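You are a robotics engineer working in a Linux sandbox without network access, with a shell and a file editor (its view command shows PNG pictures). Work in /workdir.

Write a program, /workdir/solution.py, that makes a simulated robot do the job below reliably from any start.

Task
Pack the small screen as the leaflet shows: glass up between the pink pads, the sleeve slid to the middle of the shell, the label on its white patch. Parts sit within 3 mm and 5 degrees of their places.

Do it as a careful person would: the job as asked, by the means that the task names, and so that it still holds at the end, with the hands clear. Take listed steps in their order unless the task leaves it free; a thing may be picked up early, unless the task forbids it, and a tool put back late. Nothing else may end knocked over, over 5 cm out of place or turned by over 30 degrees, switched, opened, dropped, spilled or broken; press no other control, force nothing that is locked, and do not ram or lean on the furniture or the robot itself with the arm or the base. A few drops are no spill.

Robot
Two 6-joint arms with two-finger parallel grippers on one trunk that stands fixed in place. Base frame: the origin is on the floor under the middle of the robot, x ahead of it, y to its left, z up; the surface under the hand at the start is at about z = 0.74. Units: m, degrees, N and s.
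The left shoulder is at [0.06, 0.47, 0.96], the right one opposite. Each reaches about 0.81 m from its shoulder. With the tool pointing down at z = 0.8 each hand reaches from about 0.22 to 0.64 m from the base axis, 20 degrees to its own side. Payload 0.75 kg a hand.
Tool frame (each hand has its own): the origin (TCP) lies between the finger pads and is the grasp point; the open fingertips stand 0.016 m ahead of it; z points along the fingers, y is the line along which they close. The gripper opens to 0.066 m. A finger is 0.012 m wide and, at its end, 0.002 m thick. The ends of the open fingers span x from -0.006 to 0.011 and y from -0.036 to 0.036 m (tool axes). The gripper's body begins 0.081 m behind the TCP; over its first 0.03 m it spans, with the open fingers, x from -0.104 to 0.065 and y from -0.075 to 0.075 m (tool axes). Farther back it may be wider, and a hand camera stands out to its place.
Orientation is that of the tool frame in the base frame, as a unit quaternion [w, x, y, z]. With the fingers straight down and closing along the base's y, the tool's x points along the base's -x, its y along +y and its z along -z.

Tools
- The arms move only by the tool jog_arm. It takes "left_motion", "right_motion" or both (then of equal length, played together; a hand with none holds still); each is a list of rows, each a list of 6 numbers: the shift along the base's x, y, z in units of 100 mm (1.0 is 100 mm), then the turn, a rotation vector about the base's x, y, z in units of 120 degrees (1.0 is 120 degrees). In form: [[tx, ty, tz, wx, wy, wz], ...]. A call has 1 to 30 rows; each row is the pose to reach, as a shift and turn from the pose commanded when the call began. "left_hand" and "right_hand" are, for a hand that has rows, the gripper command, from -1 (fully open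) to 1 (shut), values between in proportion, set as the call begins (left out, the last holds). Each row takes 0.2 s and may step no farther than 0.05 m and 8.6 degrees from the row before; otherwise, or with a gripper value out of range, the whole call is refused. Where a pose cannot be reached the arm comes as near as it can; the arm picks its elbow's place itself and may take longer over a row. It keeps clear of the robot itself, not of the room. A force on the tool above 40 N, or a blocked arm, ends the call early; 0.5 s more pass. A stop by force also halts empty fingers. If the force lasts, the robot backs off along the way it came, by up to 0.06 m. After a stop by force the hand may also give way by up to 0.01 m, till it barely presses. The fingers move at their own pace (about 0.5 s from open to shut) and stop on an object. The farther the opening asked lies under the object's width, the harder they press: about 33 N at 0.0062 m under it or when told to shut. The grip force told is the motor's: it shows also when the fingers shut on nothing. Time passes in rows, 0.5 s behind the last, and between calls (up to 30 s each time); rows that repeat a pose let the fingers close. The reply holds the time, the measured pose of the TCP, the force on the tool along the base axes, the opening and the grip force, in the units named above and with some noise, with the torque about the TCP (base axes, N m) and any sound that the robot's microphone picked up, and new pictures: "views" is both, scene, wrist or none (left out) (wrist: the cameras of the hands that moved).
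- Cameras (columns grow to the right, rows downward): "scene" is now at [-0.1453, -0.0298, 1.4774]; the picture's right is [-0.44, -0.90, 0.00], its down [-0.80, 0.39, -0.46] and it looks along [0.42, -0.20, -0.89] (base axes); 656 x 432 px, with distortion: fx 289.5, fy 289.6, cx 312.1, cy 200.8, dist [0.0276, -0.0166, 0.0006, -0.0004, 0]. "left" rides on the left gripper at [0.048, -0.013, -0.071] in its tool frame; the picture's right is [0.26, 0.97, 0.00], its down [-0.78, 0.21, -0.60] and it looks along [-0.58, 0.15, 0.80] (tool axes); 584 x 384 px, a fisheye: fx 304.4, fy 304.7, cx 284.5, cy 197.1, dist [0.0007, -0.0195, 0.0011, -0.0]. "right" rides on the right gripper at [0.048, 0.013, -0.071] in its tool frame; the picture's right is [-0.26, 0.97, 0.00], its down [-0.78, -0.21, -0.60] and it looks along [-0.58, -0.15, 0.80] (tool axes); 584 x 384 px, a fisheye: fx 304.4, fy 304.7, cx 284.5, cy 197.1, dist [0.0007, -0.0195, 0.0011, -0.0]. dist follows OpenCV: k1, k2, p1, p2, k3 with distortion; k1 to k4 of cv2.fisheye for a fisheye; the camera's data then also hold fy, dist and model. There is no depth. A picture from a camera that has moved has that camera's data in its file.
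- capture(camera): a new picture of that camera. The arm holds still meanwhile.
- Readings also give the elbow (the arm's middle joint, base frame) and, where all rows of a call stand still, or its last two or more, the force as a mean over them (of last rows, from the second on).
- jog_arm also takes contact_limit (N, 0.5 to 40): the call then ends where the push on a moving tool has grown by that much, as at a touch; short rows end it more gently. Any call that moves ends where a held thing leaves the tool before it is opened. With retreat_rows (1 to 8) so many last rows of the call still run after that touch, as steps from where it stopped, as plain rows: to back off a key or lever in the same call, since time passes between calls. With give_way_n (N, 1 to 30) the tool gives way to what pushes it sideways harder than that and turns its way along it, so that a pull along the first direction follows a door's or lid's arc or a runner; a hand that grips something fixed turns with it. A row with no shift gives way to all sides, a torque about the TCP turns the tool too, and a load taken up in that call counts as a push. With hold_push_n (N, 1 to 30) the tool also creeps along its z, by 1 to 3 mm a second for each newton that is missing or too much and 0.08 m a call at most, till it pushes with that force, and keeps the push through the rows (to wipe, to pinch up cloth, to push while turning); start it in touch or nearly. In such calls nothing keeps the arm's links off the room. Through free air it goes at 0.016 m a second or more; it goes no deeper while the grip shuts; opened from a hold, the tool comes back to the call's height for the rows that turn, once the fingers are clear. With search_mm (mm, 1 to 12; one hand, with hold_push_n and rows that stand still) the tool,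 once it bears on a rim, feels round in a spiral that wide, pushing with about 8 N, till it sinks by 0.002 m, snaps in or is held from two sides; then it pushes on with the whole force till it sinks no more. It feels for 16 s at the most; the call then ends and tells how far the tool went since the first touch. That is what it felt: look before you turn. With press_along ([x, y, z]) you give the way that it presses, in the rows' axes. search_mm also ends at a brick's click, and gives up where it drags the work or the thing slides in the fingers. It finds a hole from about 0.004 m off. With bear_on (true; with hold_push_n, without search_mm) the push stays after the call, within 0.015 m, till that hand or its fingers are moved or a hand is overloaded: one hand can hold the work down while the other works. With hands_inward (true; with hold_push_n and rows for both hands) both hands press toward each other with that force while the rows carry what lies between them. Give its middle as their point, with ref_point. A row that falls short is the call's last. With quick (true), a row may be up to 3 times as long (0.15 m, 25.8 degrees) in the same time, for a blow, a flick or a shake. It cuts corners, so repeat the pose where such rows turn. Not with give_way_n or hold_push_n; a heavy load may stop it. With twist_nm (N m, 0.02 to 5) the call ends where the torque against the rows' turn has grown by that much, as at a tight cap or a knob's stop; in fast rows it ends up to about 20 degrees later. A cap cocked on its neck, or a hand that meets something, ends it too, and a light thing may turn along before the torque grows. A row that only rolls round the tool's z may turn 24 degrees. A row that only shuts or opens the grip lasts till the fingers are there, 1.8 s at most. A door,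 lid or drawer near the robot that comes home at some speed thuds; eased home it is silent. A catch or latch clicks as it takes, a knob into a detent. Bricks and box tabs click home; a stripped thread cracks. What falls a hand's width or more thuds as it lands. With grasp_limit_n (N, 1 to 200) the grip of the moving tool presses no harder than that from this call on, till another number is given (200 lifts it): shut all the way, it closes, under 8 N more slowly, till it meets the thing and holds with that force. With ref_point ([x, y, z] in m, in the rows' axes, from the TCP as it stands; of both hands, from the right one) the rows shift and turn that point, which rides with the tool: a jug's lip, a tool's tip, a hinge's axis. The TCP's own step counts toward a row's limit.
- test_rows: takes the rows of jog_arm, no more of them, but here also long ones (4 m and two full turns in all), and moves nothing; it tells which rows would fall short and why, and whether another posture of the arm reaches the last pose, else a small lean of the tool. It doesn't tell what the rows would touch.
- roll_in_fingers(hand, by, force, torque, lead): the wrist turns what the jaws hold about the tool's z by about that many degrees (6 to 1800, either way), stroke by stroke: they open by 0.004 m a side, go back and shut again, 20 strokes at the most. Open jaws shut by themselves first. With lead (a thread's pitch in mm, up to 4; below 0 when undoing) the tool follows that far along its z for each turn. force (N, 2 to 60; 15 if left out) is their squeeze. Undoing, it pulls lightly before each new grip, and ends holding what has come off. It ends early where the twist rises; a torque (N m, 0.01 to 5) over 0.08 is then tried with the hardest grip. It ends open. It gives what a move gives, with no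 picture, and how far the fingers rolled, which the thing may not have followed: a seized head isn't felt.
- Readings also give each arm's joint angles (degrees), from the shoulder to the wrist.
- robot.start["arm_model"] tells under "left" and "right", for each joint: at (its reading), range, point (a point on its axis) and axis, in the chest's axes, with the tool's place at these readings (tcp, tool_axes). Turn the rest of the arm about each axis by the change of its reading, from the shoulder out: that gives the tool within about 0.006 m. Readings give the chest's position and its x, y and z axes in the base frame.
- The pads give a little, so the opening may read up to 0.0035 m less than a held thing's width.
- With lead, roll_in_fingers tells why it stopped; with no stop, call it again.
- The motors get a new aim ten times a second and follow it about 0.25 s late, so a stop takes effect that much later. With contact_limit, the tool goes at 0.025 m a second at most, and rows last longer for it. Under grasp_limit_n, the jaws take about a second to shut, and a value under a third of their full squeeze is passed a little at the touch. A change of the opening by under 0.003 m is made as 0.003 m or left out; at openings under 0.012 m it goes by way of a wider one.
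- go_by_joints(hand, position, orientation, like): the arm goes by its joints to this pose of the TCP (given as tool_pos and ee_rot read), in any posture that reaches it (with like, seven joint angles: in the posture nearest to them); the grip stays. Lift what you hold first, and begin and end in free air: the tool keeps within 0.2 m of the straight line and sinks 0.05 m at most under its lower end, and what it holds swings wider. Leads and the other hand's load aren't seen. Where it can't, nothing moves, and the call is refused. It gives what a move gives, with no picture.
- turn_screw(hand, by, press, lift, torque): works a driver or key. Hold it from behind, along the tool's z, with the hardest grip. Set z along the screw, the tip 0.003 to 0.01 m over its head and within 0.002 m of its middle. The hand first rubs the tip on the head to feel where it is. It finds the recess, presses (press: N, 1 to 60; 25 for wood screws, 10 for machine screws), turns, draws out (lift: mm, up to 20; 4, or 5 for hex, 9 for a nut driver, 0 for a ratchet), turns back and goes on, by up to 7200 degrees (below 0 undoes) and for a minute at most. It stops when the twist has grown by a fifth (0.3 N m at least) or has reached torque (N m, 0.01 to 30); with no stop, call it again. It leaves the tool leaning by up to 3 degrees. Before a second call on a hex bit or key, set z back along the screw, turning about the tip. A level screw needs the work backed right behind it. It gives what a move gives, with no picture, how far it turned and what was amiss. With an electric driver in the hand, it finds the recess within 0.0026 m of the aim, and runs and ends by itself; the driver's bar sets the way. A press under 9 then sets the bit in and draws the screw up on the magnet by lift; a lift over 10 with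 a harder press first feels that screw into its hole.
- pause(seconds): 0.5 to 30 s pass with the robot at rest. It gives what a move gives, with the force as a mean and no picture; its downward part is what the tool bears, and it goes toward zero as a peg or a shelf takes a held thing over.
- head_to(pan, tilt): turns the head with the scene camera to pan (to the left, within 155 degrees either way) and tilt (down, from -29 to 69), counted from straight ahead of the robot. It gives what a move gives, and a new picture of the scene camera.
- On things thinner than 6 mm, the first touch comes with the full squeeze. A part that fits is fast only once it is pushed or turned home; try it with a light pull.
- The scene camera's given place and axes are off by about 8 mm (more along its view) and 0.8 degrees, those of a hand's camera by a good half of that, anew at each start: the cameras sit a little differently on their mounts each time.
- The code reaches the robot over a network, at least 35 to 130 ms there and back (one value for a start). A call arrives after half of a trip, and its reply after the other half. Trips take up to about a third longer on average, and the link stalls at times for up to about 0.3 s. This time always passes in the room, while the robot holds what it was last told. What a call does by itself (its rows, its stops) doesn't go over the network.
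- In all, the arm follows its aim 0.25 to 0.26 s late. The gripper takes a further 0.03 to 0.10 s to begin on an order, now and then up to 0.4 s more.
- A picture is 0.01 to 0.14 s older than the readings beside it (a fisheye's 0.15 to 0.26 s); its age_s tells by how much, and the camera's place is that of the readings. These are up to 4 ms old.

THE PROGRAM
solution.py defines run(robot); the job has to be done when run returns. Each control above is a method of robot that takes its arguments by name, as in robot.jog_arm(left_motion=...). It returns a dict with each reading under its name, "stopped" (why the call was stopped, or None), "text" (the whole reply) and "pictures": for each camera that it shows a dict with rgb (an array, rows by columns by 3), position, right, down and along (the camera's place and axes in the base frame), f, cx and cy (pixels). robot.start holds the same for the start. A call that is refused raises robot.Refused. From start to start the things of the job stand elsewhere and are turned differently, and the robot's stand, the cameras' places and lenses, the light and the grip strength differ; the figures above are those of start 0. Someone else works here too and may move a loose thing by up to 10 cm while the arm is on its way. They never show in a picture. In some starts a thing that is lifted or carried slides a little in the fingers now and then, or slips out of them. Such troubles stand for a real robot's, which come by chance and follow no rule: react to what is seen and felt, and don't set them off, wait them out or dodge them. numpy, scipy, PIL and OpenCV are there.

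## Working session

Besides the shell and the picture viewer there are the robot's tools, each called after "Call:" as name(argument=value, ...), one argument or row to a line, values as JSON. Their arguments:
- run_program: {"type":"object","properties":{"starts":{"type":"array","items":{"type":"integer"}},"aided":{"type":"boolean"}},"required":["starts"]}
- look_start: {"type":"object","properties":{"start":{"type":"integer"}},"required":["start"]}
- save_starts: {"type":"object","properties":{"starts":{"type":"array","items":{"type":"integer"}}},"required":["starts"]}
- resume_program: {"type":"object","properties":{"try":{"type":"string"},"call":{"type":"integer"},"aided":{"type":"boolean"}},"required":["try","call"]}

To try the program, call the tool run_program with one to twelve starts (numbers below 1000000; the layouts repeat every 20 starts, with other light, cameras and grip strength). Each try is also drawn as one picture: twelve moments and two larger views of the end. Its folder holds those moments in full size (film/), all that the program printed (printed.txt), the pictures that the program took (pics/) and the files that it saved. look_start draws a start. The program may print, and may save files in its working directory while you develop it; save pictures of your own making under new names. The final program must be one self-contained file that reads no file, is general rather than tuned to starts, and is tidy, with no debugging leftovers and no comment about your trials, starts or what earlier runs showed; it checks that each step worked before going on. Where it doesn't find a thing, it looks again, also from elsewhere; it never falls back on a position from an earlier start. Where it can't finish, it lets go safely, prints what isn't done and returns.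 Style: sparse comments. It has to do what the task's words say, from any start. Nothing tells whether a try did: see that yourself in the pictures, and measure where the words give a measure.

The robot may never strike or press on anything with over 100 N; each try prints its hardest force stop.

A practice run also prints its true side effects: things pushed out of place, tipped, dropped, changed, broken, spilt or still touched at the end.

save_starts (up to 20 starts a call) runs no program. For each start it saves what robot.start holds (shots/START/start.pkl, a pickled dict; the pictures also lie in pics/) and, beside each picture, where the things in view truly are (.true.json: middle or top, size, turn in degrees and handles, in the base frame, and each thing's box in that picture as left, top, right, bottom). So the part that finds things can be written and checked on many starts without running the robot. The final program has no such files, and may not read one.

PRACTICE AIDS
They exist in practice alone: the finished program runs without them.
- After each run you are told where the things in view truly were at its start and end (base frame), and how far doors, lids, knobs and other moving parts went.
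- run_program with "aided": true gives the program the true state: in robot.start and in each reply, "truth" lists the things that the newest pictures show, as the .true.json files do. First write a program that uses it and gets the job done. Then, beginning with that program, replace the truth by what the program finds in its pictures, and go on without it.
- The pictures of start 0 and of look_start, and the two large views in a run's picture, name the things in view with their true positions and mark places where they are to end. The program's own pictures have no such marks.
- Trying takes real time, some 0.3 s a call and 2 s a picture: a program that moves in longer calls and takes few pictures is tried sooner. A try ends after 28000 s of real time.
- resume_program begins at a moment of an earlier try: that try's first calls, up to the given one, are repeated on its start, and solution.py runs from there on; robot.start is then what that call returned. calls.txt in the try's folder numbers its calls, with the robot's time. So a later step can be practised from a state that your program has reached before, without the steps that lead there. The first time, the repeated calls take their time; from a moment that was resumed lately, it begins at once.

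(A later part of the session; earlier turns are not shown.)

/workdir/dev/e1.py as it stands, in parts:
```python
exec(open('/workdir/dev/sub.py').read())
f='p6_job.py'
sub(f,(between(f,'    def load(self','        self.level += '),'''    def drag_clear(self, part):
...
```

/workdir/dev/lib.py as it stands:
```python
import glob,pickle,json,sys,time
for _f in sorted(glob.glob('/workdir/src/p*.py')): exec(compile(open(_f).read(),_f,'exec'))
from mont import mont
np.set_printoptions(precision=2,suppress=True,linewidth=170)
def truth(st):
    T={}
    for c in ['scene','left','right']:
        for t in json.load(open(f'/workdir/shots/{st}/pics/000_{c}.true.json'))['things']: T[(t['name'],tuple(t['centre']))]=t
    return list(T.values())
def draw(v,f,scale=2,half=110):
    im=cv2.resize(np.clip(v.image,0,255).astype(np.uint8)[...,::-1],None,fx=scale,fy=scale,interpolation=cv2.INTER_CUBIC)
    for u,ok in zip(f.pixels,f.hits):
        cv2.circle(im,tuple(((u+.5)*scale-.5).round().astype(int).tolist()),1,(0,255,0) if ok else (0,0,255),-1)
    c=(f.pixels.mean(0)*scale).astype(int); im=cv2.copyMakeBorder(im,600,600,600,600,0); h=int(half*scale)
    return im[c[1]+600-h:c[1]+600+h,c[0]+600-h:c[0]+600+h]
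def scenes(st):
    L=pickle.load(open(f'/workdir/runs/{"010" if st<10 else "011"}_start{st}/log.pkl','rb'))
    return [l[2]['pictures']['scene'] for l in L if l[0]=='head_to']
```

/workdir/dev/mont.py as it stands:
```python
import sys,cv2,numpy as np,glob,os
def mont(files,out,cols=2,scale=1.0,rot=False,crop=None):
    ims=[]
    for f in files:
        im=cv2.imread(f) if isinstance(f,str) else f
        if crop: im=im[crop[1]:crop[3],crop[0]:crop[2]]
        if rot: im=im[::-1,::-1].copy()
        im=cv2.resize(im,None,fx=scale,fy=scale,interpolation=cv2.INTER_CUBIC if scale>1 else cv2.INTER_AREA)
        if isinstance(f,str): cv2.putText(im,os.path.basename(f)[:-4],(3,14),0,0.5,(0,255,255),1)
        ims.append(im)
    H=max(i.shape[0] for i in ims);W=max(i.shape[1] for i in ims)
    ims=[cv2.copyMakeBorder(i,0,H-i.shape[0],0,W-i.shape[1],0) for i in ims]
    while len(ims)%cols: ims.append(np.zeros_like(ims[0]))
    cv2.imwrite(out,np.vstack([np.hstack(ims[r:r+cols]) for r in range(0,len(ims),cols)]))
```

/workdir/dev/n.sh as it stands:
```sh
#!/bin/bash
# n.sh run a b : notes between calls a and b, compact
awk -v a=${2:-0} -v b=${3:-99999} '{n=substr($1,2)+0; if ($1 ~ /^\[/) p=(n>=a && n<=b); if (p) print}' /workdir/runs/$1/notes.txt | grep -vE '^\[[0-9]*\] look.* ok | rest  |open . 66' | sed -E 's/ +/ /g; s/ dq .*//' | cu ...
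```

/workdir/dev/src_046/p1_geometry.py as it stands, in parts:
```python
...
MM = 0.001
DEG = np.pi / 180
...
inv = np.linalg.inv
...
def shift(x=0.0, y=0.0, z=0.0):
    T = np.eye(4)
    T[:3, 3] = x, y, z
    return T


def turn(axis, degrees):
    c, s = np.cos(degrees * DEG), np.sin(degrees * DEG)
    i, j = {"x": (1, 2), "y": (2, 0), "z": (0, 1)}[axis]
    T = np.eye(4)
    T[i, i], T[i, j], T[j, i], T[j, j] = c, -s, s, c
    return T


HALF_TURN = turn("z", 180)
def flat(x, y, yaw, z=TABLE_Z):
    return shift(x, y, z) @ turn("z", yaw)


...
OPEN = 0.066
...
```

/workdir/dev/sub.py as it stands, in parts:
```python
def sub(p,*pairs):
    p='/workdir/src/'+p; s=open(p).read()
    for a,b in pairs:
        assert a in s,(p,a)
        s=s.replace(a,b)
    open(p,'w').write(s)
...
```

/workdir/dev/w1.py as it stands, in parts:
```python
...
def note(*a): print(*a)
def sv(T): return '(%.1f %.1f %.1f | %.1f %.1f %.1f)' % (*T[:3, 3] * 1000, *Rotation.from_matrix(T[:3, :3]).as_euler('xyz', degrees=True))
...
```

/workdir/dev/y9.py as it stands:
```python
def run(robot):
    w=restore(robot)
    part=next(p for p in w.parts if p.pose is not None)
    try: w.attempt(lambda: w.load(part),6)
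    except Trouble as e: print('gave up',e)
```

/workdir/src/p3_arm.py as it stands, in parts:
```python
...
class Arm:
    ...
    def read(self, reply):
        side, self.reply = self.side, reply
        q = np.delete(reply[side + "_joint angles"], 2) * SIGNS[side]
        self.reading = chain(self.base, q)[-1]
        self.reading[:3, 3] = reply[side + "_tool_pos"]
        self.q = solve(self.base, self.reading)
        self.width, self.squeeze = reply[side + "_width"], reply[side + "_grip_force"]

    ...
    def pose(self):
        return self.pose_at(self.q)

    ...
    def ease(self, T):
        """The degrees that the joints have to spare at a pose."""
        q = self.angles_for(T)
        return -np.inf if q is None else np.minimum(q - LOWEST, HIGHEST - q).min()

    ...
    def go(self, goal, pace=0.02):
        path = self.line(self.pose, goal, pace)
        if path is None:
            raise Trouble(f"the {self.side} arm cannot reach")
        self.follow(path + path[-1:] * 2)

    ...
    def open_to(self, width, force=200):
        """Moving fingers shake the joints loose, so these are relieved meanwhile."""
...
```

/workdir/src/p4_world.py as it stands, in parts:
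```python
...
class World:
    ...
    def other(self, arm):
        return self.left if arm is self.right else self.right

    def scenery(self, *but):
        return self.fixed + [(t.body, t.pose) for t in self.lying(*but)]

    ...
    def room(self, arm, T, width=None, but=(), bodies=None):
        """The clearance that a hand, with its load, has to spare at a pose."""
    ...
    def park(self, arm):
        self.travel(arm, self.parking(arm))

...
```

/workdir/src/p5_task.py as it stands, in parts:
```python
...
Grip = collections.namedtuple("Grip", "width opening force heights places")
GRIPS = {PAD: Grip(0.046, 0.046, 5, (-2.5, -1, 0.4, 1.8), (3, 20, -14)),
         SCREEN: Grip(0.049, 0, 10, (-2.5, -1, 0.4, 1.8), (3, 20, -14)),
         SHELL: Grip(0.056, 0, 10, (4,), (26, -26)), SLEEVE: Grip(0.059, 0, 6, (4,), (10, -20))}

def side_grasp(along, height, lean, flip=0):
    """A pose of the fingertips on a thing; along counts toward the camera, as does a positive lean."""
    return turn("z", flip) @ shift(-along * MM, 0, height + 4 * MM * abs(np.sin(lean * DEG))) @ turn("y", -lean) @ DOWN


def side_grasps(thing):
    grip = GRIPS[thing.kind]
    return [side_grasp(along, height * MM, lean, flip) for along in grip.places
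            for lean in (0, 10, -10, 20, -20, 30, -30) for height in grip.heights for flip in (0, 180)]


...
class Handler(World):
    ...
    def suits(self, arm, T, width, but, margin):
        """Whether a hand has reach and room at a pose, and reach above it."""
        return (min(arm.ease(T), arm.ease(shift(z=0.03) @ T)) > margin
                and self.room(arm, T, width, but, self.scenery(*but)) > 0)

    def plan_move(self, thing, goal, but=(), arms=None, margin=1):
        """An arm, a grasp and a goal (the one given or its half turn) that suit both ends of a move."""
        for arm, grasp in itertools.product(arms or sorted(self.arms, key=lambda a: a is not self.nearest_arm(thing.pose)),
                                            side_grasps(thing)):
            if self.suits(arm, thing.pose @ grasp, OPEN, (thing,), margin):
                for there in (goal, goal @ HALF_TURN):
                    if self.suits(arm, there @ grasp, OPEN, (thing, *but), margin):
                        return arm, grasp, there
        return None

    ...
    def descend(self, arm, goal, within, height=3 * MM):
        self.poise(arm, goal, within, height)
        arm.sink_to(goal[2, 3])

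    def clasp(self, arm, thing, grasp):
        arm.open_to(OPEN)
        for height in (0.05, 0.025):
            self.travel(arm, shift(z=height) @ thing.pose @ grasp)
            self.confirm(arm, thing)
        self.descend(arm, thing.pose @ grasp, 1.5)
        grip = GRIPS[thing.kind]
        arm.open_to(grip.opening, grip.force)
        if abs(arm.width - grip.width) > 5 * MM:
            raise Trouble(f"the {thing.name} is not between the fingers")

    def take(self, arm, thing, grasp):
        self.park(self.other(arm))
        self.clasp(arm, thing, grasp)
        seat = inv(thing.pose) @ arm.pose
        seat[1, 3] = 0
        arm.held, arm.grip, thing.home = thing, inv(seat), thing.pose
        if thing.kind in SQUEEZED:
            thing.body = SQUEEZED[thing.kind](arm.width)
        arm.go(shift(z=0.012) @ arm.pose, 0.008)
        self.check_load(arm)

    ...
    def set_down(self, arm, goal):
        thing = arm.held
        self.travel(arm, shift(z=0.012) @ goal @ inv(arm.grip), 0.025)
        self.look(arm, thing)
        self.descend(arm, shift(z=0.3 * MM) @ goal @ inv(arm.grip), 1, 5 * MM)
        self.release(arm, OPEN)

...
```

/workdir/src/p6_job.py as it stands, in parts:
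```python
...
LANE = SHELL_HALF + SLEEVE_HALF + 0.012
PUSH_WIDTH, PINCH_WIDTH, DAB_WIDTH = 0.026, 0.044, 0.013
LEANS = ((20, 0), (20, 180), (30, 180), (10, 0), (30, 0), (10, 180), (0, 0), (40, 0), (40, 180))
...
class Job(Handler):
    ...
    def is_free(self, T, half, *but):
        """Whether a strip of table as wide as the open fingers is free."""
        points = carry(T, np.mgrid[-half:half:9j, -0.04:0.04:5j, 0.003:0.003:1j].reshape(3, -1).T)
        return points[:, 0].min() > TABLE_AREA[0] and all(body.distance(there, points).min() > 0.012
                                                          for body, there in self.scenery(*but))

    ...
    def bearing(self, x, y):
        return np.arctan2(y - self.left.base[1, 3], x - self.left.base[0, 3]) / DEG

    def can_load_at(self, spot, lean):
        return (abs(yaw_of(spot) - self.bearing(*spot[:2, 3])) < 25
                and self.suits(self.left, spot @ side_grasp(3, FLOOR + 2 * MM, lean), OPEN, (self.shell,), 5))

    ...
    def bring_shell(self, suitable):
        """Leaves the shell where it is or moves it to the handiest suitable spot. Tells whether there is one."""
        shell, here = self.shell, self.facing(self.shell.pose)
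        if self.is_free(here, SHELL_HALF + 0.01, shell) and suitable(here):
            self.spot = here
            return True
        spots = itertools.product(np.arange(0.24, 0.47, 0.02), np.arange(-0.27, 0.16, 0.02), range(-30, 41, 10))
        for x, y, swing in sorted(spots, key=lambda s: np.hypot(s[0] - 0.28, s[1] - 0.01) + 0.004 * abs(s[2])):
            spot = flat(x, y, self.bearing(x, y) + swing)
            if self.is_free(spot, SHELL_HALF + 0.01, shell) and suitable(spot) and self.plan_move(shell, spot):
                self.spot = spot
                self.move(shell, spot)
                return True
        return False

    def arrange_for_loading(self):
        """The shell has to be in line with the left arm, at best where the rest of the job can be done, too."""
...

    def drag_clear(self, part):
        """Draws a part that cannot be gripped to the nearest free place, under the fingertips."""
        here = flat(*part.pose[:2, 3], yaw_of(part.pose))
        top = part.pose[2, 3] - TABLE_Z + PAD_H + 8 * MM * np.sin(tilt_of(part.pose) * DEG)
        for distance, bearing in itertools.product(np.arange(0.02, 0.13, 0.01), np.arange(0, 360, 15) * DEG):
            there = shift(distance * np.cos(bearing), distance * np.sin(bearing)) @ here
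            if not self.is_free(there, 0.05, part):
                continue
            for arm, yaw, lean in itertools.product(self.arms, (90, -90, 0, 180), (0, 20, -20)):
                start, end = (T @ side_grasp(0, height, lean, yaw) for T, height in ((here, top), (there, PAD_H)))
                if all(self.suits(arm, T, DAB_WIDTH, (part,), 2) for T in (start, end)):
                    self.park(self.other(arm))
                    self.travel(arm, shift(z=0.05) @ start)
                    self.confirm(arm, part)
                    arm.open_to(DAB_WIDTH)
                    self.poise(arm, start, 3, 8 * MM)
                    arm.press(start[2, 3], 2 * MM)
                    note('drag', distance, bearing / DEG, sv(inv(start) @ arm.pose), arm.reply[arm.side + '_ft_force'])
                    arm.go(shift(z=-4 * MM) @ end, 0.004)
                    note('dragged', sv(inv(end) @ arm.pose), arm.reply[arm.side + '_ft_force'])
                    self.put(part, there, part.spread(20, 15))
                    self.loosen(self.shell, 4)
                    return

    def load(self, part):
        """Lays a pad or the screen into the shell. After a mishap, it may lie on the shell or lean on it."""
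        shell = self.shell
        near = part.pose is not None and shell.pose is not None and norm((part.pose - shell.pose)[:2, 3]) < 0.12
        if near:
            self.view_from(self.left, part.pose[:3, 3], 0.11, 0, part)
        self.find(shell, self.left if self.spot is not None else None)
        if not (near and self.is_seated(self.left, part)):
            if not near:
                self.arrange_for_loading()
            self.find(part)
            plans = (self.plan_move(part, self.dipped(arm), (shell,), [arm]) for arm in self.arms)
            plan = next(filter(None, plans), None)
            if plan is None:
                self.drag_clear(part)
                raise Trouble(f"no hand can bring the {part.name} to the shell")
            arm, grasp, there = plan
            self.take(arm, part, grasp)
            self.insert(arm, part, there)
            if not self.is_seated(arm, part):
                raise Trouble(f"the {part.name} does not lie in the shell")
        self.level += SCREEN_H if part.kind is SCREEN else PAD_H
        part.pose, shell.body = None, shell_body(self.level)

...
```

View /workdir/v/a.png

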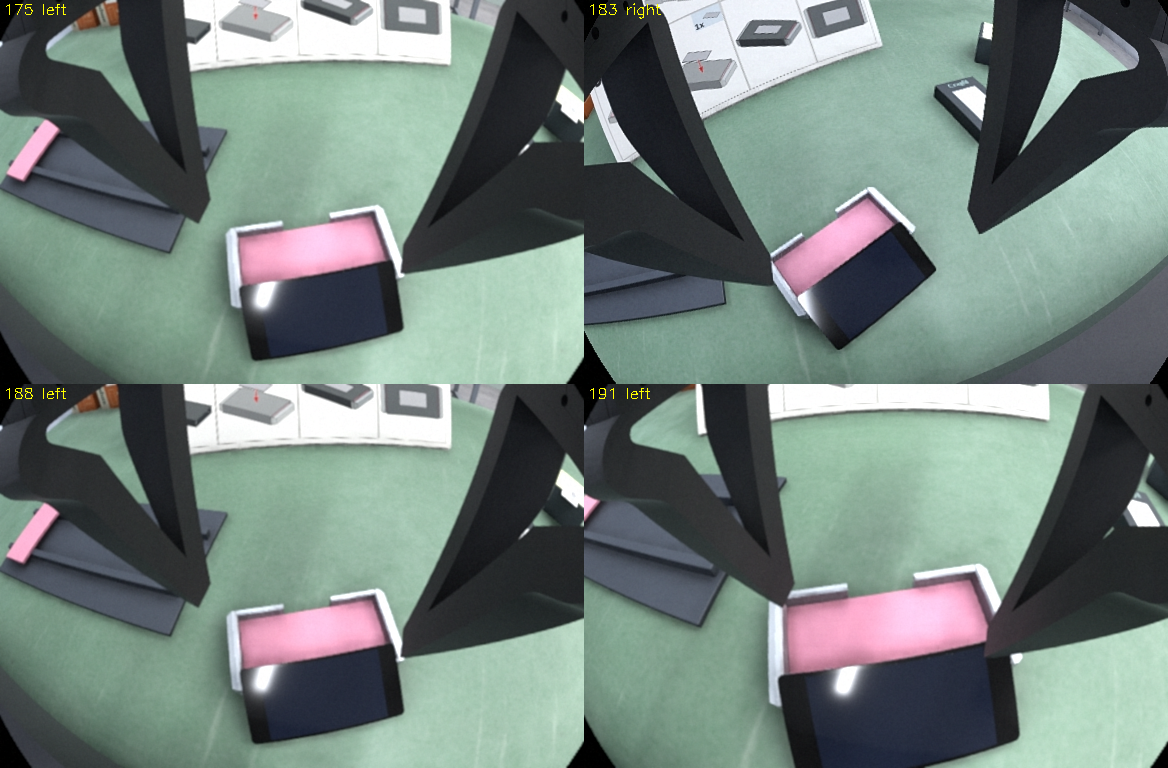

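```bash
cd /workdir/dev; cat > e.py <<'EOF'
exec(open('/workdir/dev/sub.py').read())
between_src=open('/workdir/src/p6_job.py').read()
a=between_src.index('    def drag_clear(self, part):'); b=between_src.index('    def load(self, part):')
new='''    def put_aside(self, part):
        """Lays a part that is hard to get at on the bare table. If it leans, the hand leans less, for the table's sake."""
        roll = np.arcsin(part.pose[2, 1]) / DEG
        low_edge = shift(y=-np.sign(roll) * GRIPS[part.kind].width / 2)
        spots = [T for T in self.spots(*part.pose[:2, 3])[:400] if self.is_free(T, 0.05, part) and self.can_load_at(T, 0)]
        for grasp, less, arm in itertools.product(side_grasps(part, (3, 20, -14, 35, -35)), (0.5, 0.25, 0), self.arms):
            askew = low_edge @ turn("x", -less * roll) @ inv(low_edge) @ grasp
            if self.can_grip(arm, part, askew, SNUG, 1):
                for spot, half in itertools.product(spots[:20], (np.eye(4), HALF_TURN)):
                    if self.suits(arm, spot @ half @ grasp, OPEN, (part,), 1):
                        note('aside', arm.side, less, sv(grasp), sv(spot))
                        self.clasp(arm, part, askew, SNUG)
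                        arm.held, arm.grip, part.home = part, inv(grasp), spot @ half
                        arm.go(shift(z=0.02) @ arm.pose, 0.008)
                        self.set_down(arm, part.home)
                        return True
        return False

'''
open('/workdir/src/p6_job.py','w').write(between_src[:a]+new+between_src[b:])
sub('p6_job.py',
('''                self.drag_clear(part)
''','''                if not self.put_aside(part):
                    self.spot = None
                    self.arrange_for_loading()
'''),
('''        spots = itertools.product(np.arange(0.24, 0.47, 0.02), np.arange(-0.27, 0.16, 0.02), range(-30, 41, 10))
        for x, y, swing in sorted(spots, key=lambda s: np.hypot(s[0] - 0.28, s[1] - 0.01) + 0.004 * abs(s[2])):
            spot = flat(x, y, self.bearing(x, y) + swing)
            if self.is_free''','''        for spot in self.spots(0.28, 0.01):
            if self.is_free'''),
('''    def can_load_at(self, spot, lean):''','''    def spots(self, near_x, near_y):
        """Places on the table about in line with the left arm, those near a point first."""
        spots = itertools.product(np.arange(0.24, 0.47, 0.02), np.arange(-0.27, 0.16, 0.02), range(-30, 41, 10))
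        spots = sorted(spots, key=lambda s: np.hypot(s[0] - near_x, s[1] - near_y) + 0.004 * abs(s[2]))
        return [flat(x, y, self.bearing(x, y) + swing) for x, y, swing in spots]

    def can_load_at(self, spot, lean):'''),
('PUSH_WIDTH, PINCH_WIDTH, DAB_WIDTH = 0.026, 0.044, 0.013','SNUG, PUSH_WIDTH, PINCH_WIDTH, DAB_WIDTH = 0.057, 0.026, 0.044, 0.013'))
sub('p5_task.py',
('''def side_grasps(thing):
    grip = GRIPS[thing.kind]
    return [side_grasp(along, height * MM, lean, flip) for along in grip.places''','''def side_grasps(thing, places=None):
    grip = GRIPS[thing.kind]
    return [side_grasp(along, height * MM, lean, flip) for along in places or grip.places'''),
('SHELL: Grip(0.056, 0, 10, (4,), (26, -26))','SHELL: Grip(0.056, 0, 10, (4, 6), (26, -26))'),
('''    def plan_move(self''','''    def can_grip(self, arm, thing, grasp, opening, margin):
        """Whether the fingers have room both open and closed on a thing."""
        return all(self.suits(arm, thing.pose @ grasp, width, (thing,), margin)
                   for width in (opening, GRIPS[thing.kind].width + 2 * MM))

    def plan_move(self'''),
('if self.suits(arm, thing.pose @ grasp, OPEN, (thing,), margin):','if self.can_grip(arm, thing, grasp, OPEN, margin):'),
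('''    def clasp(self, arm, thing, grasp):
        arm.open_to(OPEN)
''','''    def clasp(self, arm, thing, grasp, opening=OPEN):
        self.park(self.other(arm))
        arm.open_to(OPEN)
'''),
('''        self.descend(arm, thing.pose @ grasp, 1.5)
''','''        arm.open_to(opening)
        self.descend(arm, thing.pose @ grasp, 1.5 if opening == OPEN else 0.8)
'''),
('''        self.park(self.other(arm))
        self.clasp(arm, thing, grasp)
''','''        self.clasp(arm, thing, grasp)
'''))
EOF
python e.py; python res.py 056_start52 188 y9.py; cat l7.py | head -5
```

```text
1894 solution.py

# rectified patch plane in all left pictures of an experiment
from w1 import *
import sys,cv2,re
from mont import mont
ims=[]; run,base,brun=sys.argv[1],int(sys.argv[2]),sys.argv[3]
```

Call:
resume_program(
  try="056_start52",
  call=188,
)

```text
start 52: the program ran to its end; ended at 738 s after 302 calls; force stops 2, the hardest at 41 N; side effects: none; picture: runs/060_start52/film.png
truly, at the start (base frame, m): moulded screen shell middle [0.382, -0.034, 0.747], turned 167.0 degrees; foam pad middle [0.336, 0.126, 0.756], turned 3.0 degrees; small phone screen middle [0.33, 0.221, 0.756], turned 3.0 degrees; foam pad middle [0.325, 0.316, 0.756], turned 3.0 degrees; card sleeve middle [0.43, -0.217, 0.749], turned -169.0 degrees; sleeve label middle [0.53, -0.309, 0.785], turned -34.0 degrees; ribbed pad rest middle [0.33, 0.221, 0.747], turned -87.0 degrees; label block middle [0.552, -0.324, 0.762], turned -124.0 degrees; sleeve leaflet middle [0.631, 0.078, 0.873], turned -70.0 degrees
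truly, at the end (base frame, m): moulded screen shell middle [0.34, -0.031, 0.747], turned -60.0 degrees; foam pad middle [0.34, -0.031, 0.744], turned -60.0 degrees; small phone screen middle [0.339, -0.029, 0.752], turned -60.0 degrees; foam pad middle [0.325, 0.316, 0.756], turned 3.0 degrees; card sleeve middle [0.43, -0.217, 0.749], turned -169.0 degrees; sleeve label middle [0.53, -0.309, 0.785], turned -34.0 degrees; ribbed pad rest middle [0.33, 0.221, 0.747], turned -87.0 degrees; sleeve leaflet middle [0.631, 0.078, 0.873], turned -70.0 degrees; label block middle [0.552, -0.324, 0.762], turned -124.0 degrees
TROUBLE the shell is not between the fingers
TROUBLE the right arm was stopped: stopped in row 2 (right hand): the force on the tool passed its limit at 41 N (the readings are from after the stop); the commanded pose is now the measured one
TROUBLE the right arm was stopped: stopped in row 2 (right hand): the force on the tool passed its limit at 40 N (the readings are from after the stop); the commanded pose is now the measured one
TROUBLE no hand can bring the screen to the shell
TROUBLE the left arm was stopped: stopped in row 2 (left hand): the held thing left the tool; the commanded pose is now the measured one
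TROUBLE the screen is not where it was
gave up the screen is not where it was
```

```bash
cd /workdir/dev; ./n.sh 060_start52 | grep -v " chi " | head -90
```

```text
[197] seat screen share 0.15 0.80/10 1.00/6 0.33/12 1.00/9 0.00/7 1.00/12
[234] settle r 25 off (2.5 3.7 -5.1 | 0.9 1.2 -0.5)
[238] sink r 4 off 7.0 moved (-0.2 -0.4 1.1 | 1.0 -0.7 0.1)
[240] open r 0.0 -> 28.1 f 0.0 moved [1.63 1.82 3.92]
[240] TROUBLE the shell is not between the fingers
[257] seat screen share 0.23 0.80/10 1.00/6 0.16/12 1.00/10 0.00/6 1.00/12
[289] TROUBLE the right arm was stopped: stopped in row 2 (right hand): the force on the tool passed its limit at 41 N (the readings ar
[302] seat screen share 0.08 1.00/10 1.00/7 0.25/12 1.00/8 0.00/6 1.00/12
[328] TROUBLE the right arm was stopped: stopped in row 2 (right hand): the force on the tool passed its limit at 40 N (the readings ar
[343] seat screen share 0.00 1.00/9 1.00/5 0.00/12 1.00/10 0.03/5 1.00/12
[367] settle r 10 off (0.0 0.4 0.7 | 0.3 0.1 -0.4)
[370] sink r 3 off 0.4 moved (0.5 0.2 1.9 | 0.1 0.1 -0.1)
[372] open r 0.0 -> 55.9 f 7.8 moved [-0.42 0.01 -0.2 ]
[375] load shell q 0.87 n 78 inn (-2.5 -0.2 -0.3 | 0.2 -0.1 -0.7) grip (-24.8 -0.0 4.5 | -179.3 -0.4 -178.9)
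[380] load shell q 0.84 n 95 inn (0.0 0.0 -0.2 | -0.0 -0.2 -0.1) grip (-24.9 -0.1 4.8 | -179.4 -0.5 -178.9)
[381] settle r 0 off (0.6 -0.4 -1.7 | -0.3 0.1 0.1)
[382] sink r 1 off 0.0 moved (-1.7 -2.9 6.6 | 0.6 -0.3 -0.3)
[386] TROUBLE no hand can bring the screen to the shell
[399] seat screen share 0.00 1.00/10 1.00/7 1.00/12 1.00/8 1.00/6 1.00/12
[430] settle l 17 off (0.8 -1.0 1.0 | 1.1 1.5 -0.2)
[433] sink l 3 off -0.4 moved (0.5 0.2 2.5 | -0.1 0.4 0.0)
[435] open l 0.0 -> 48.5 f 8.3 moved [ 0.19 -1.46 0.86]
[438] load screen q 0.92 n 153 inn (-0.1 -0.1 0.1 | -0.9 -0.5 0.3) grip (15.1 -0.0 2.0 | -179.8 -2.2 180.0)
[442] load screen q 0.98 n 153 inn (0.0 0.0 -0.1 | 0.0 -0.1 -0.0) grip (15.1 -0.0 2.1 | -179.8 -2.3 -180.0)
[445] load screen q 0.98 n 153 inn (-0.0 0.0 0.0 | 0.0 -0.1 -0.0) grip (15.1 -0.0 2.1 | -179.8 -2.4 -180.0)
[445] refine failed q 0.00 n 0
[446] gate (-45.5 -1.3 16.1 | -0.2 -5.2 -0.3)
[455] settle l 9 off (-1.4 -0.2 -1.2 | 0.6 -0.0 0.1)
[457] load screen q 0.98 n 153 inn (-0.0 -0.0 0.0 | 0.0 -0.0 0.0) grip (15.2 -0.0 2.1 | -179.7 -2.4 180.0)
[457] refine failed q 0.00 n 0
[457] gate (-46.0 -0.2 17.7 | -0.5 -5.0 0.0)
[463] TROUBLE the left arm was stopped: stopped in row 2 (left hand): the held thing left the tool; the commanded pose is now the measu
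[470] look left ['screen'] MISSING q 0.59 n 314 (299.3 -26.2 859.4 | -180.0 -0.4 179.9)
[476] seat screen share 0.91 0.24/11 1.00/7 1.00/12 1.00/8 1.00/6 1.00/12
[490] look left ['screen'] MISSING q 0.53 n 217 (336.5 -24.8 772.8 | 177.3 2.7 121.0)
[490] TROUBLE the screen is not where it was
```

View /workdir/runs/060_start52/film.png

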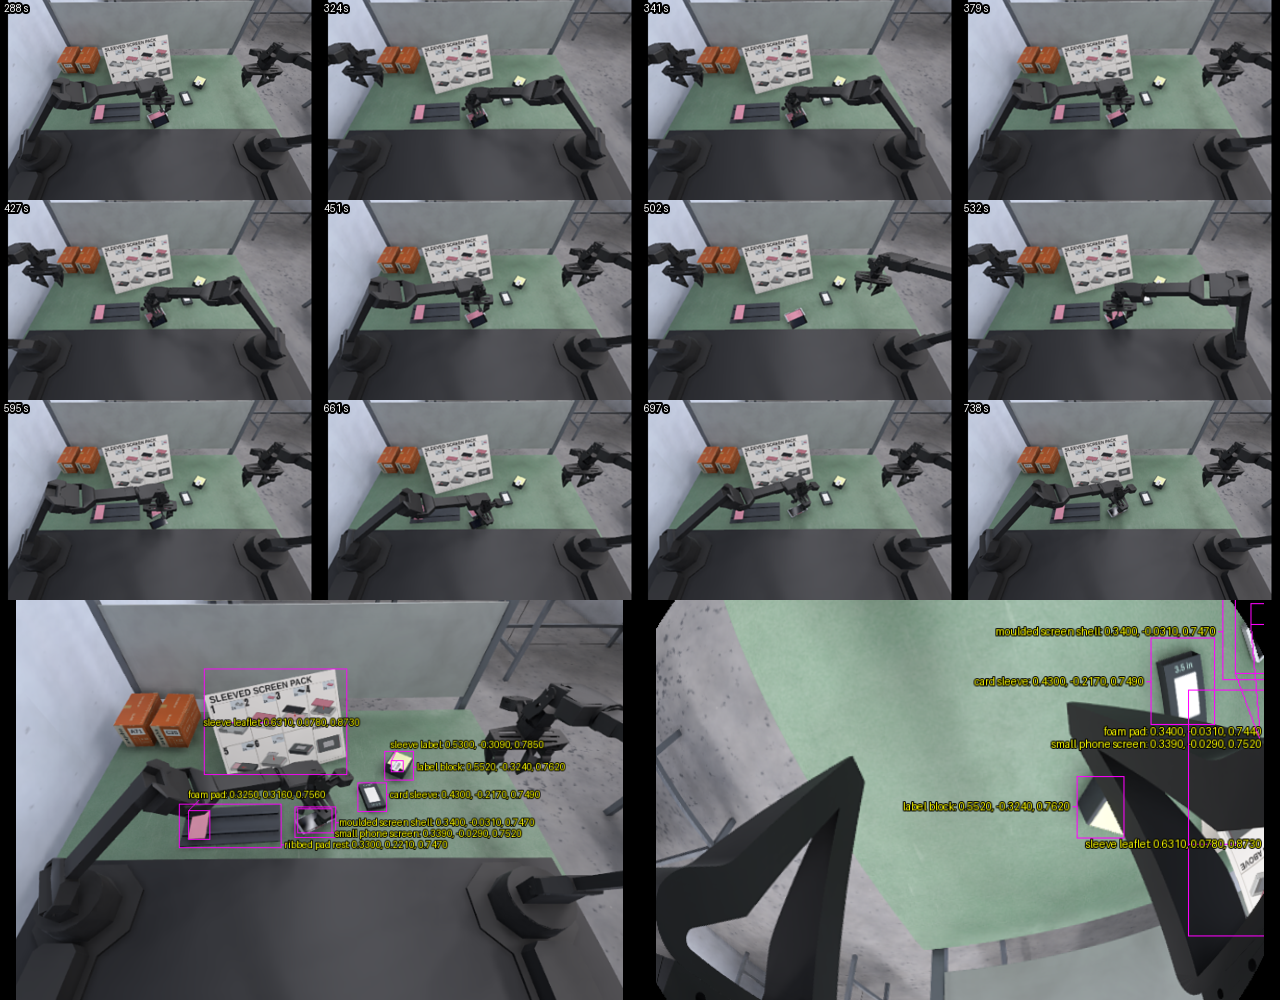

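```bash
cd /workdir/dev; ./n.sh 060_start52 386 500 | grep -E "screen|shell" | grep chi | head -40; python show.py 060_start52 410 413 442 457 470 476 487 490 s=0.75 c=3; cat w1.py
```

```text
[386] r shell q 0.98 n 107 d 136 chi 0.6 inn (1.0 0.5 -0.3 | -0.1 -0.1 -0.0) (339.7 -31.7 740.0 | -0.0 -0.0 -60.7)
[392] l shell q 0.93 n 107 d 256 chi 10.6 inn (0.0 -1.4 1.6 | 1.6 -0.2 0.1) (339.4 -31.8 740.0 | 0.0 -0.0 -60.6)
[392] l screen q 0.79 n 440 d 217 chi 1401.0 inn (-0.1 -5.8 -6.9 | -16.5 -1.3 -0.7) REJECTED
[392] l screen q 0.79 n 440 d 217 chi 2.1 inn (2.5 5.1 -11.4 | 1.3 -0.8 1.0) (255.9 -33.6 738.8 | 1.3 -0.8 -65.0)
[396] l screen q 0.97 n 272 d 196 chi 3.3 inn (-0.9 0.4 0.4 | -0.7 -0.4 0.2) (255.7 -33.3 738.8 | 1.2 -0.5 -64.7)
[396] l shell q 0.96 n 96 d 211 chi 2.5 inn (0.1 0.2 0.4 | -0.5 -0.5 -0.2) (339.2 -31.3 740.0 | 0.0 -0.0 -60.6)
[399] l screen q 0.95 n 195 d 138 chi 2.0 inn (-0.4 0.2 0.9 | -1.5 -1.8 0.1) (255.5 -33.1 738.9 | 1.1 -0.4 -64.6)
[399] l shell q 1.00 n 79 d 149 chi 1.3 inn (0.2 0.1 -0.2 | -0.5 -0.2 -0.2) (339.2 -31.2 740.0 | 0.0 -0.0 -60.6)
[404] r shell q 0.91 n 106 d 254 chi 7.1 inn (0.2 0.5 0.6 | 1.5 0.6 0.5) (339.3 -31.2 740.0 | 0.0 -0.0 -60.6)
[404] r screen q 0.85 n 393 d 210 chi 5.7 inn (-0.5 -0.3 0.9 | 0.6 1.0 0.1) (255.5 -33.1 739.0 | 1.5 0.0 -64.6)
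[409] l shell q 0.91 n 80 d 174 chi 2.1 inn (-0.3 0.4 0.3 | 0.2 0.3 -0.2) (339.4 -31.2 740.0 | 0.0 -0.0 -60.6)
[409] l screen q 0.89 n 263 d 140 chi 4.0 inn (0.3 0.3 -0.2 | -1.2 0.5 0.2) (255.7 -33.3 739.0 | 1.2 0.3 -64.5)
[412] l shell q 0.91 n 76 d 155 chi 1.8 inn (0.2 -0.2 0.2 | 0.6 -0.0 0.1) (339.4 -31.4 740.0 | 0.0 -0.0 -60.6)
[412] l screen q 0.93 n 266 d 115 chi 1.9 inn (0.1 0.2 0.1 | -0.8 0.0 0.0) (255.8 -33.4 739.0 | 1.0 0.3 -64.5)
[442] l shell q 1.00 n 26 d 127 chi 1.6 inn (-0.0 0.4 0.3 | 0.2 -0.1 -0.2) (339.4 -31.4 740.0 | 0.0 -0.0 -60.6)
[470] l shell q 0.88 n 89 d 219 chi 24.4 inn (-2.8 1.0 1.0 | -0.7 -0.4 0.7) (339.1 -31.0 740.0 | 0.0 -0.0 -60.5)
[473] l shell q 0.94 n 81 d 209 chi 4.4 inn (-0.1 0.2 0.3 | -0.3 -0.3 0.4) (339.1 -30.9 740.0 | 0.0 -0.0 -60.5)
[476] l shell q 0.99 n 72 d 146 chi 8.7 inn (-1.1 0.7 -0.2 | -0.6 -0.3 0.3) (338.9 -30.7 740.0 | 0.0 -0.0 -60.4)
[482] r screen q 0.85 n 323 d 211 chi 3.4 inn (0.7 0.3 -2.0 | 5.4 9.7 3.1) (337.3 -26.3 750.9 | 4.6 6.9 -57.7)
[487] l shell q 0.99 n 71 d 150 chi 12.5 inn (-2.1 0.3 -0.2 | 0.1 -0.3 0.5) (338.8 -30.4 740.0 | 0.0 -0.0 -60.3)
[487] l screen q 0.66 n 262 d 138 chi 36.5 inn (1.5 -1.1 1.4 | -3.2 0.5 -1.5) (337.4 -27.9 751.8 | 2.7 7.1 -58.3)
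[490] l shell q 0.96 n 77 d 127 chi 13.9 inn (-1.0 0.3 0.1 | 0.2 -0.2 0.5) (339.1 -30.1 740.1 | 0.0 -0.0 -60.1)
[409, 412, 442, 457, 470, 476, 487, 490]
from lib import *
def load(run,call):
    d='/workdir/runs/'+run; S=pickle.load(open(d+'/snaps.pkl','rb')); ST=pickle.loads(S[call])
    L=[l for l in pickle.load(open(d+'/log.pkl','rb')) if l[0] not in('dev','fit')]
    import re; m=re.search(r'^CALL0=(\d+)',open(d+'/solution.py').read(),re.M); L=[('x',{},{})]*(int(m[1]) if m else 0)+L
    def init(s,robot,side): s.trunk_gap=0.011; vars(s).update(ST['arms'][side]); s.robot=robot
    Arm.__init__=init; w=Job(None); T=list(w.things.values())
    for t,dd in zip(T,ST['things']): vars(t).update(dd)
    vars(w).update(ST['rest']); w.parts=[T[i] for i in ST['parts']]
    w.fixed=list(zip((TRUNK,LEAFLET),ST['fixed'])); w.shell.body=shell_body(w.level)
    for a in w.arms:
        if a.held: a.held=[t for t in T if t.name==a.held][0]
    w.last_view=View(list(L[call][2]['pictures'].values())[0])
    return w,L
def note(*a): print(*a)
def sv(T): return '(%.1f %.1f %.1f | %.1f %.1f %.1f)' % (*T[:3, 3] * 1000, *Rotation.from_matrix(T[:3, :3]).as_euler('xyz', degrees=True))
import lib; lib.note=note; lib.sv=sv
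```

View /workdir/v/a.png

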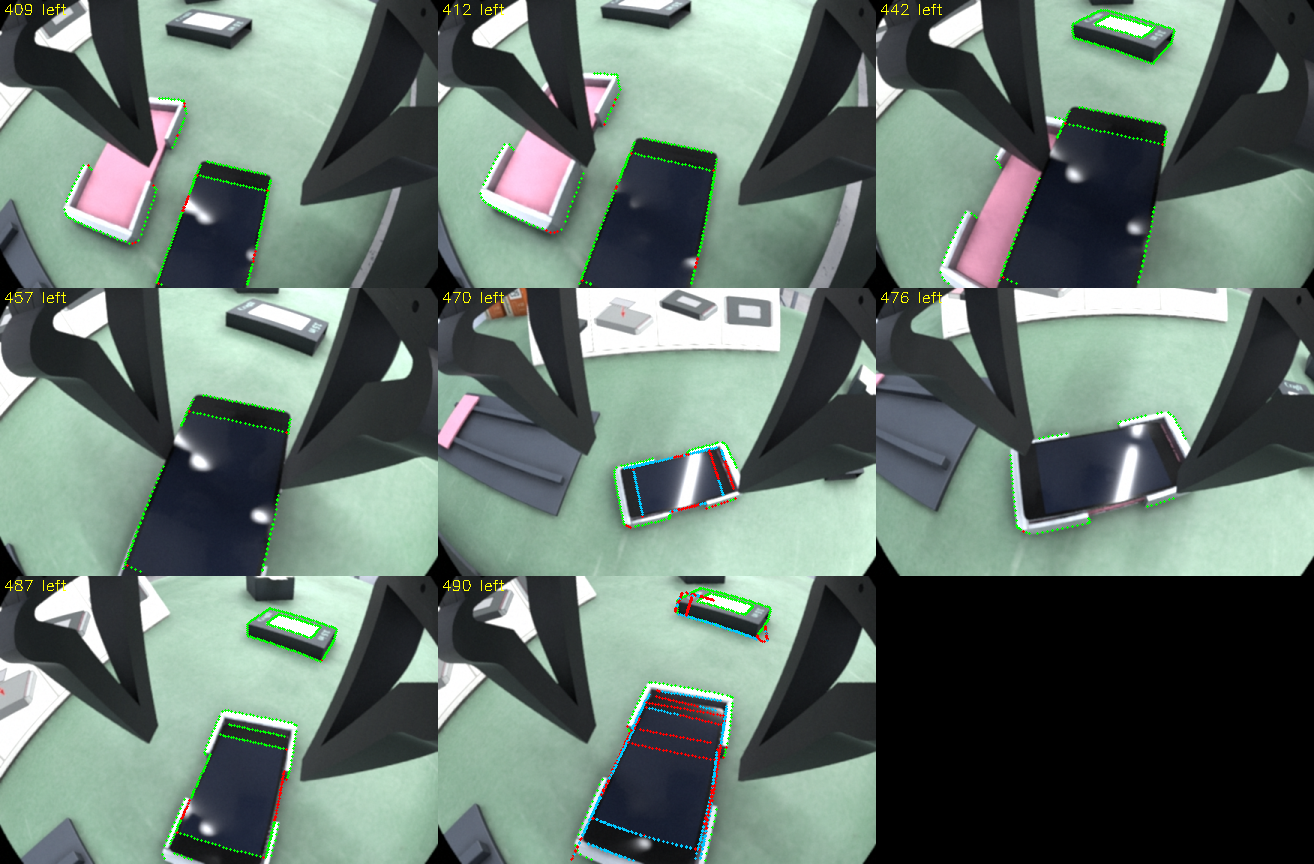

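```bash
cd /workdir/dev; python show.py 060_start52 482 487 490 s=1.6 c=3 raw crop=180,90,460,384 o=b; cat > t1.py <<'EOF'
from w1 import *
import time
w,L=load('056_start52',196)
part=w.parts[1]; print(sv(part.pose), sv(w.shell.pose))
roll = np.arcsin(part.pose[2, 1]) / DEG
low_edge = shift(y=-np.sign(roll) * GRIPS[part.kind].width / 2)
t=time.time(); spots = [T for T in w.spots(*part.pose[:2, 3])[:400] if w.is_free(T, 0.05, part) and w.can_load_at(T, 0)]; print(len(spots), time.time()-t)
for arm in w.arms:
  for less in (0.75,0.5,0.25,0):
    for h in (0.4,1.8,3):
      for flip in (0,180):
        g=side_grasp(3,h*MM,0,flip); T=part.pose@low_edge @ turn("x", -less * roll) @ inv(low_edge) @ g
        print(arm.side,less,h,flip,'ease %.1f'%arm.ease(T),*['| %.1f %.1f %.1f'%tuple(1000*w.room(arm,T,wd,(part,),b) for b in ([],[(w.shell.body,w.shell.pose)],w.scenery(part))) for wd in (0.057,0.051)])
EOF
python t1.py
```

```text
[482, 487, 490]
(262.7 -43.0 748.9 | 23.8 0.6 -64.6) (297.8 -27.6 740.0 | 0.0 -0.0 -64.7)
1 0.1177372932434082
left 0.75 0.4 0 ease 11.5 | -0.1 -1.5 -1.5 | 0.2 -1.8 -1.8
left 0.75 0.4 180 ease -1.8 | -0.1 -1.6 -1.6 | 0.2 -1.9 -1.9
left 0.75 1.8 0 ease 11.6 | 1.3 -0.1 -0.1 | 1.6 -0.4 -0.4
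left 0.75 1.8 180 ease -1.8 | 1.3 -0.2 -0.2 | 1.6 -0.5 -0.5
left 0.75 3 0 ease 11.7 | 1.7 1.1 1.1 | 1.7 0.8 0.8
left 0.75 3 180 ease -1.8 | 1.7 1.0 1.0 | 1.7 0.7 0.7
left 0.5 0.4 0 ease 10.7 | -6.9 -6.9 -7.1 | -6.9 -6.9 -7.1
left 0.5 0.4 180 ease 2.6 | -6.8 -6.8 -7.1 | -6.8 -6.8 -7.1
left 0.5 1.8 0 ease 10.9 | -7.1 -7.1 -7.1 | -7.1 -7.1 -7.1
left 0.5 1.8 180 ease 2.6 | -7.1 -7.1 -7.1 | -7.1 -7.1 -7.1
left 0.5 3 0 ease 11.0 | -7.3 -7.3 -7.3 | -7.3 -7.3 -7.3
left 0.5 3 180 ease 2.6 | -7.3 -7.3 -7.3 | -7.3 -7.3 -7.3
left 0.25 0.4 0 ease 9.5 | -15.0 -15.0 -15.3 | -15.0 -15.0 -15.3
left 0.25 0.4 180 ease 6.6 | -14.9 -14.9 -15.3 | -14.9 -14.9 -15.3
left 0.25 1.8 0 ease 9.6 | -15.4 -15.4 -15.4 | -15.4 -15.4 -15.4
left 0.25 1.8 180 ease 6.6 | -15.3 -15.3 -15.3 | -15.3 -15.3 -15.3
left 0.25 3 0 ease 9.7 | -15.7 -15.7 -15.7 | -15.7 -15.7 -15.7
left 0.25 3 180 ease 6.5 | -15.6 -15.6 -15.6 | -15.6 -15.6 -15.6
left 0 0.4 0 ease 7.9 | -22.5 -22.5 -24.4 | -22.5 -22.5 -24.4
left 0 0.4 180 ease 7.4 | -22.6 -22.6 -24.3 | -22.6 -22.6 -24.3
left 0 1.8 0 ease 8.0 | -22.8 -22.8 -23.1 | -22.8 -22.8 -23.1
left 0 1.8 180 ease 7.5 | -22.7 -22.7 -23.1 | -22.7 -22.7 -23.1
left 0 3 0 ease 8.0 | -23.2 -23.2 -23.2 | -23.2 -23.2 -23.2
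left 0 3 180 ease 7.6 | -23.1 -23.1 -23.1 | -23.1 -23.1 -23.1
right 0.75 0.4 0 ease 29.1 | -0.1 -1.5 -1.5 | 0.2 -1.8 -1.8
right 0.75 0.4 180 ease 28.8 | -0.1 -1.6 -1.6 | 0.2 -1.9 -1.9
right 0.75 1.8 0 ease 29.3 | 1.3 -0.1 -0.1 | 1.6 -0.4 -0.4
right 0.75 1.8 180 ease 29.0 | 1.3 -0.2 -0.2 | 1.6 -0.5 -0.5
right 0.75 3 0 ease 29.5 | 2.5 1.1 1.1 | 2.8 0.8 0.8
right 0.75 3 180 ease 29.1 | 2.4 1.0 1.0 | 2.8 0.7 0.7
right 0.5 0.4 0 ease 24.9 | -4.8 -4.8 -7.1 | -4.8 -4.8 -7.1
right 0.5 0.4 180 ease 25.6 | -5.5 -5.5 -7.1 | -5.5 -5.5 -7.1
right 0.5 1.8 0 ease 25.0 | -3.7 -3.7 -5.8 | -3.7 -3.7 -5.8
right 0.5 1.8 180 ease 25.8 | -4.1 -4.1 -6.1 | -4.1 -4.1 -6.1
right 0.5 3 0 ease 25.2 | -3.9 -3.9 -5.7 | -3.9 -3.9 -5.7
right 0.5 3 180 ease 25.9 | -4.3 -4.3 -6.3 | -4.3 -4.3 -6.3
right 0.25 0.4 0 ease 18.0 | -13.2 -13.2 -15.3 | -13.2 -13.2 -15.3
right 0.25 0.4 180 ease 20.4 | -13.8 -13.8 -15.3 | -13.8 -13.8 -15.3
right 0.25 1.8 0 ease 18.0 | -11.8 -11.8 -13.9 | -11.8 -11.8 -13.9
right 0.25 1.8 180 ease 20.5 | -12.4 -12.4 -13.9 | -12.4 -12.4 -13.9
right 0.25 3 0 ease 18.1 | -11.8 -11.8 -13.7 | -11.8 -11.8 -13.7
right 0.25 3 180 ease 20.7 | -12.1 -12.1 -14.3 | -12.1 -12.1 -14.3
right 0 0.4 0 ease 2.5 | -22.5 -22.5 -24.4 | -22.5 -22.5 -24.4
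right 0 0.4 180 ease 16.8 | -22.9 -22.9 -24.3 | -22.9 -22.9 -24.3
right 0 1.8 0 ease 2.6 | -21.2 -21.2 -23.1 | -21.2 -21.2 -23.1
right 0 1.8 180 ease 17.0 | -21.7 -21.7 -23.1 | -21.7 -21.7 -23.1
right 0 3 0 ease 2.7 | -20.1 -20.1 -22.0 | -20.1 -20.1 -22.0
right 0 3 180 ease 17.1 | -20.6 -20.6 -22.0 | -20.6 -20.6 -22.0
```

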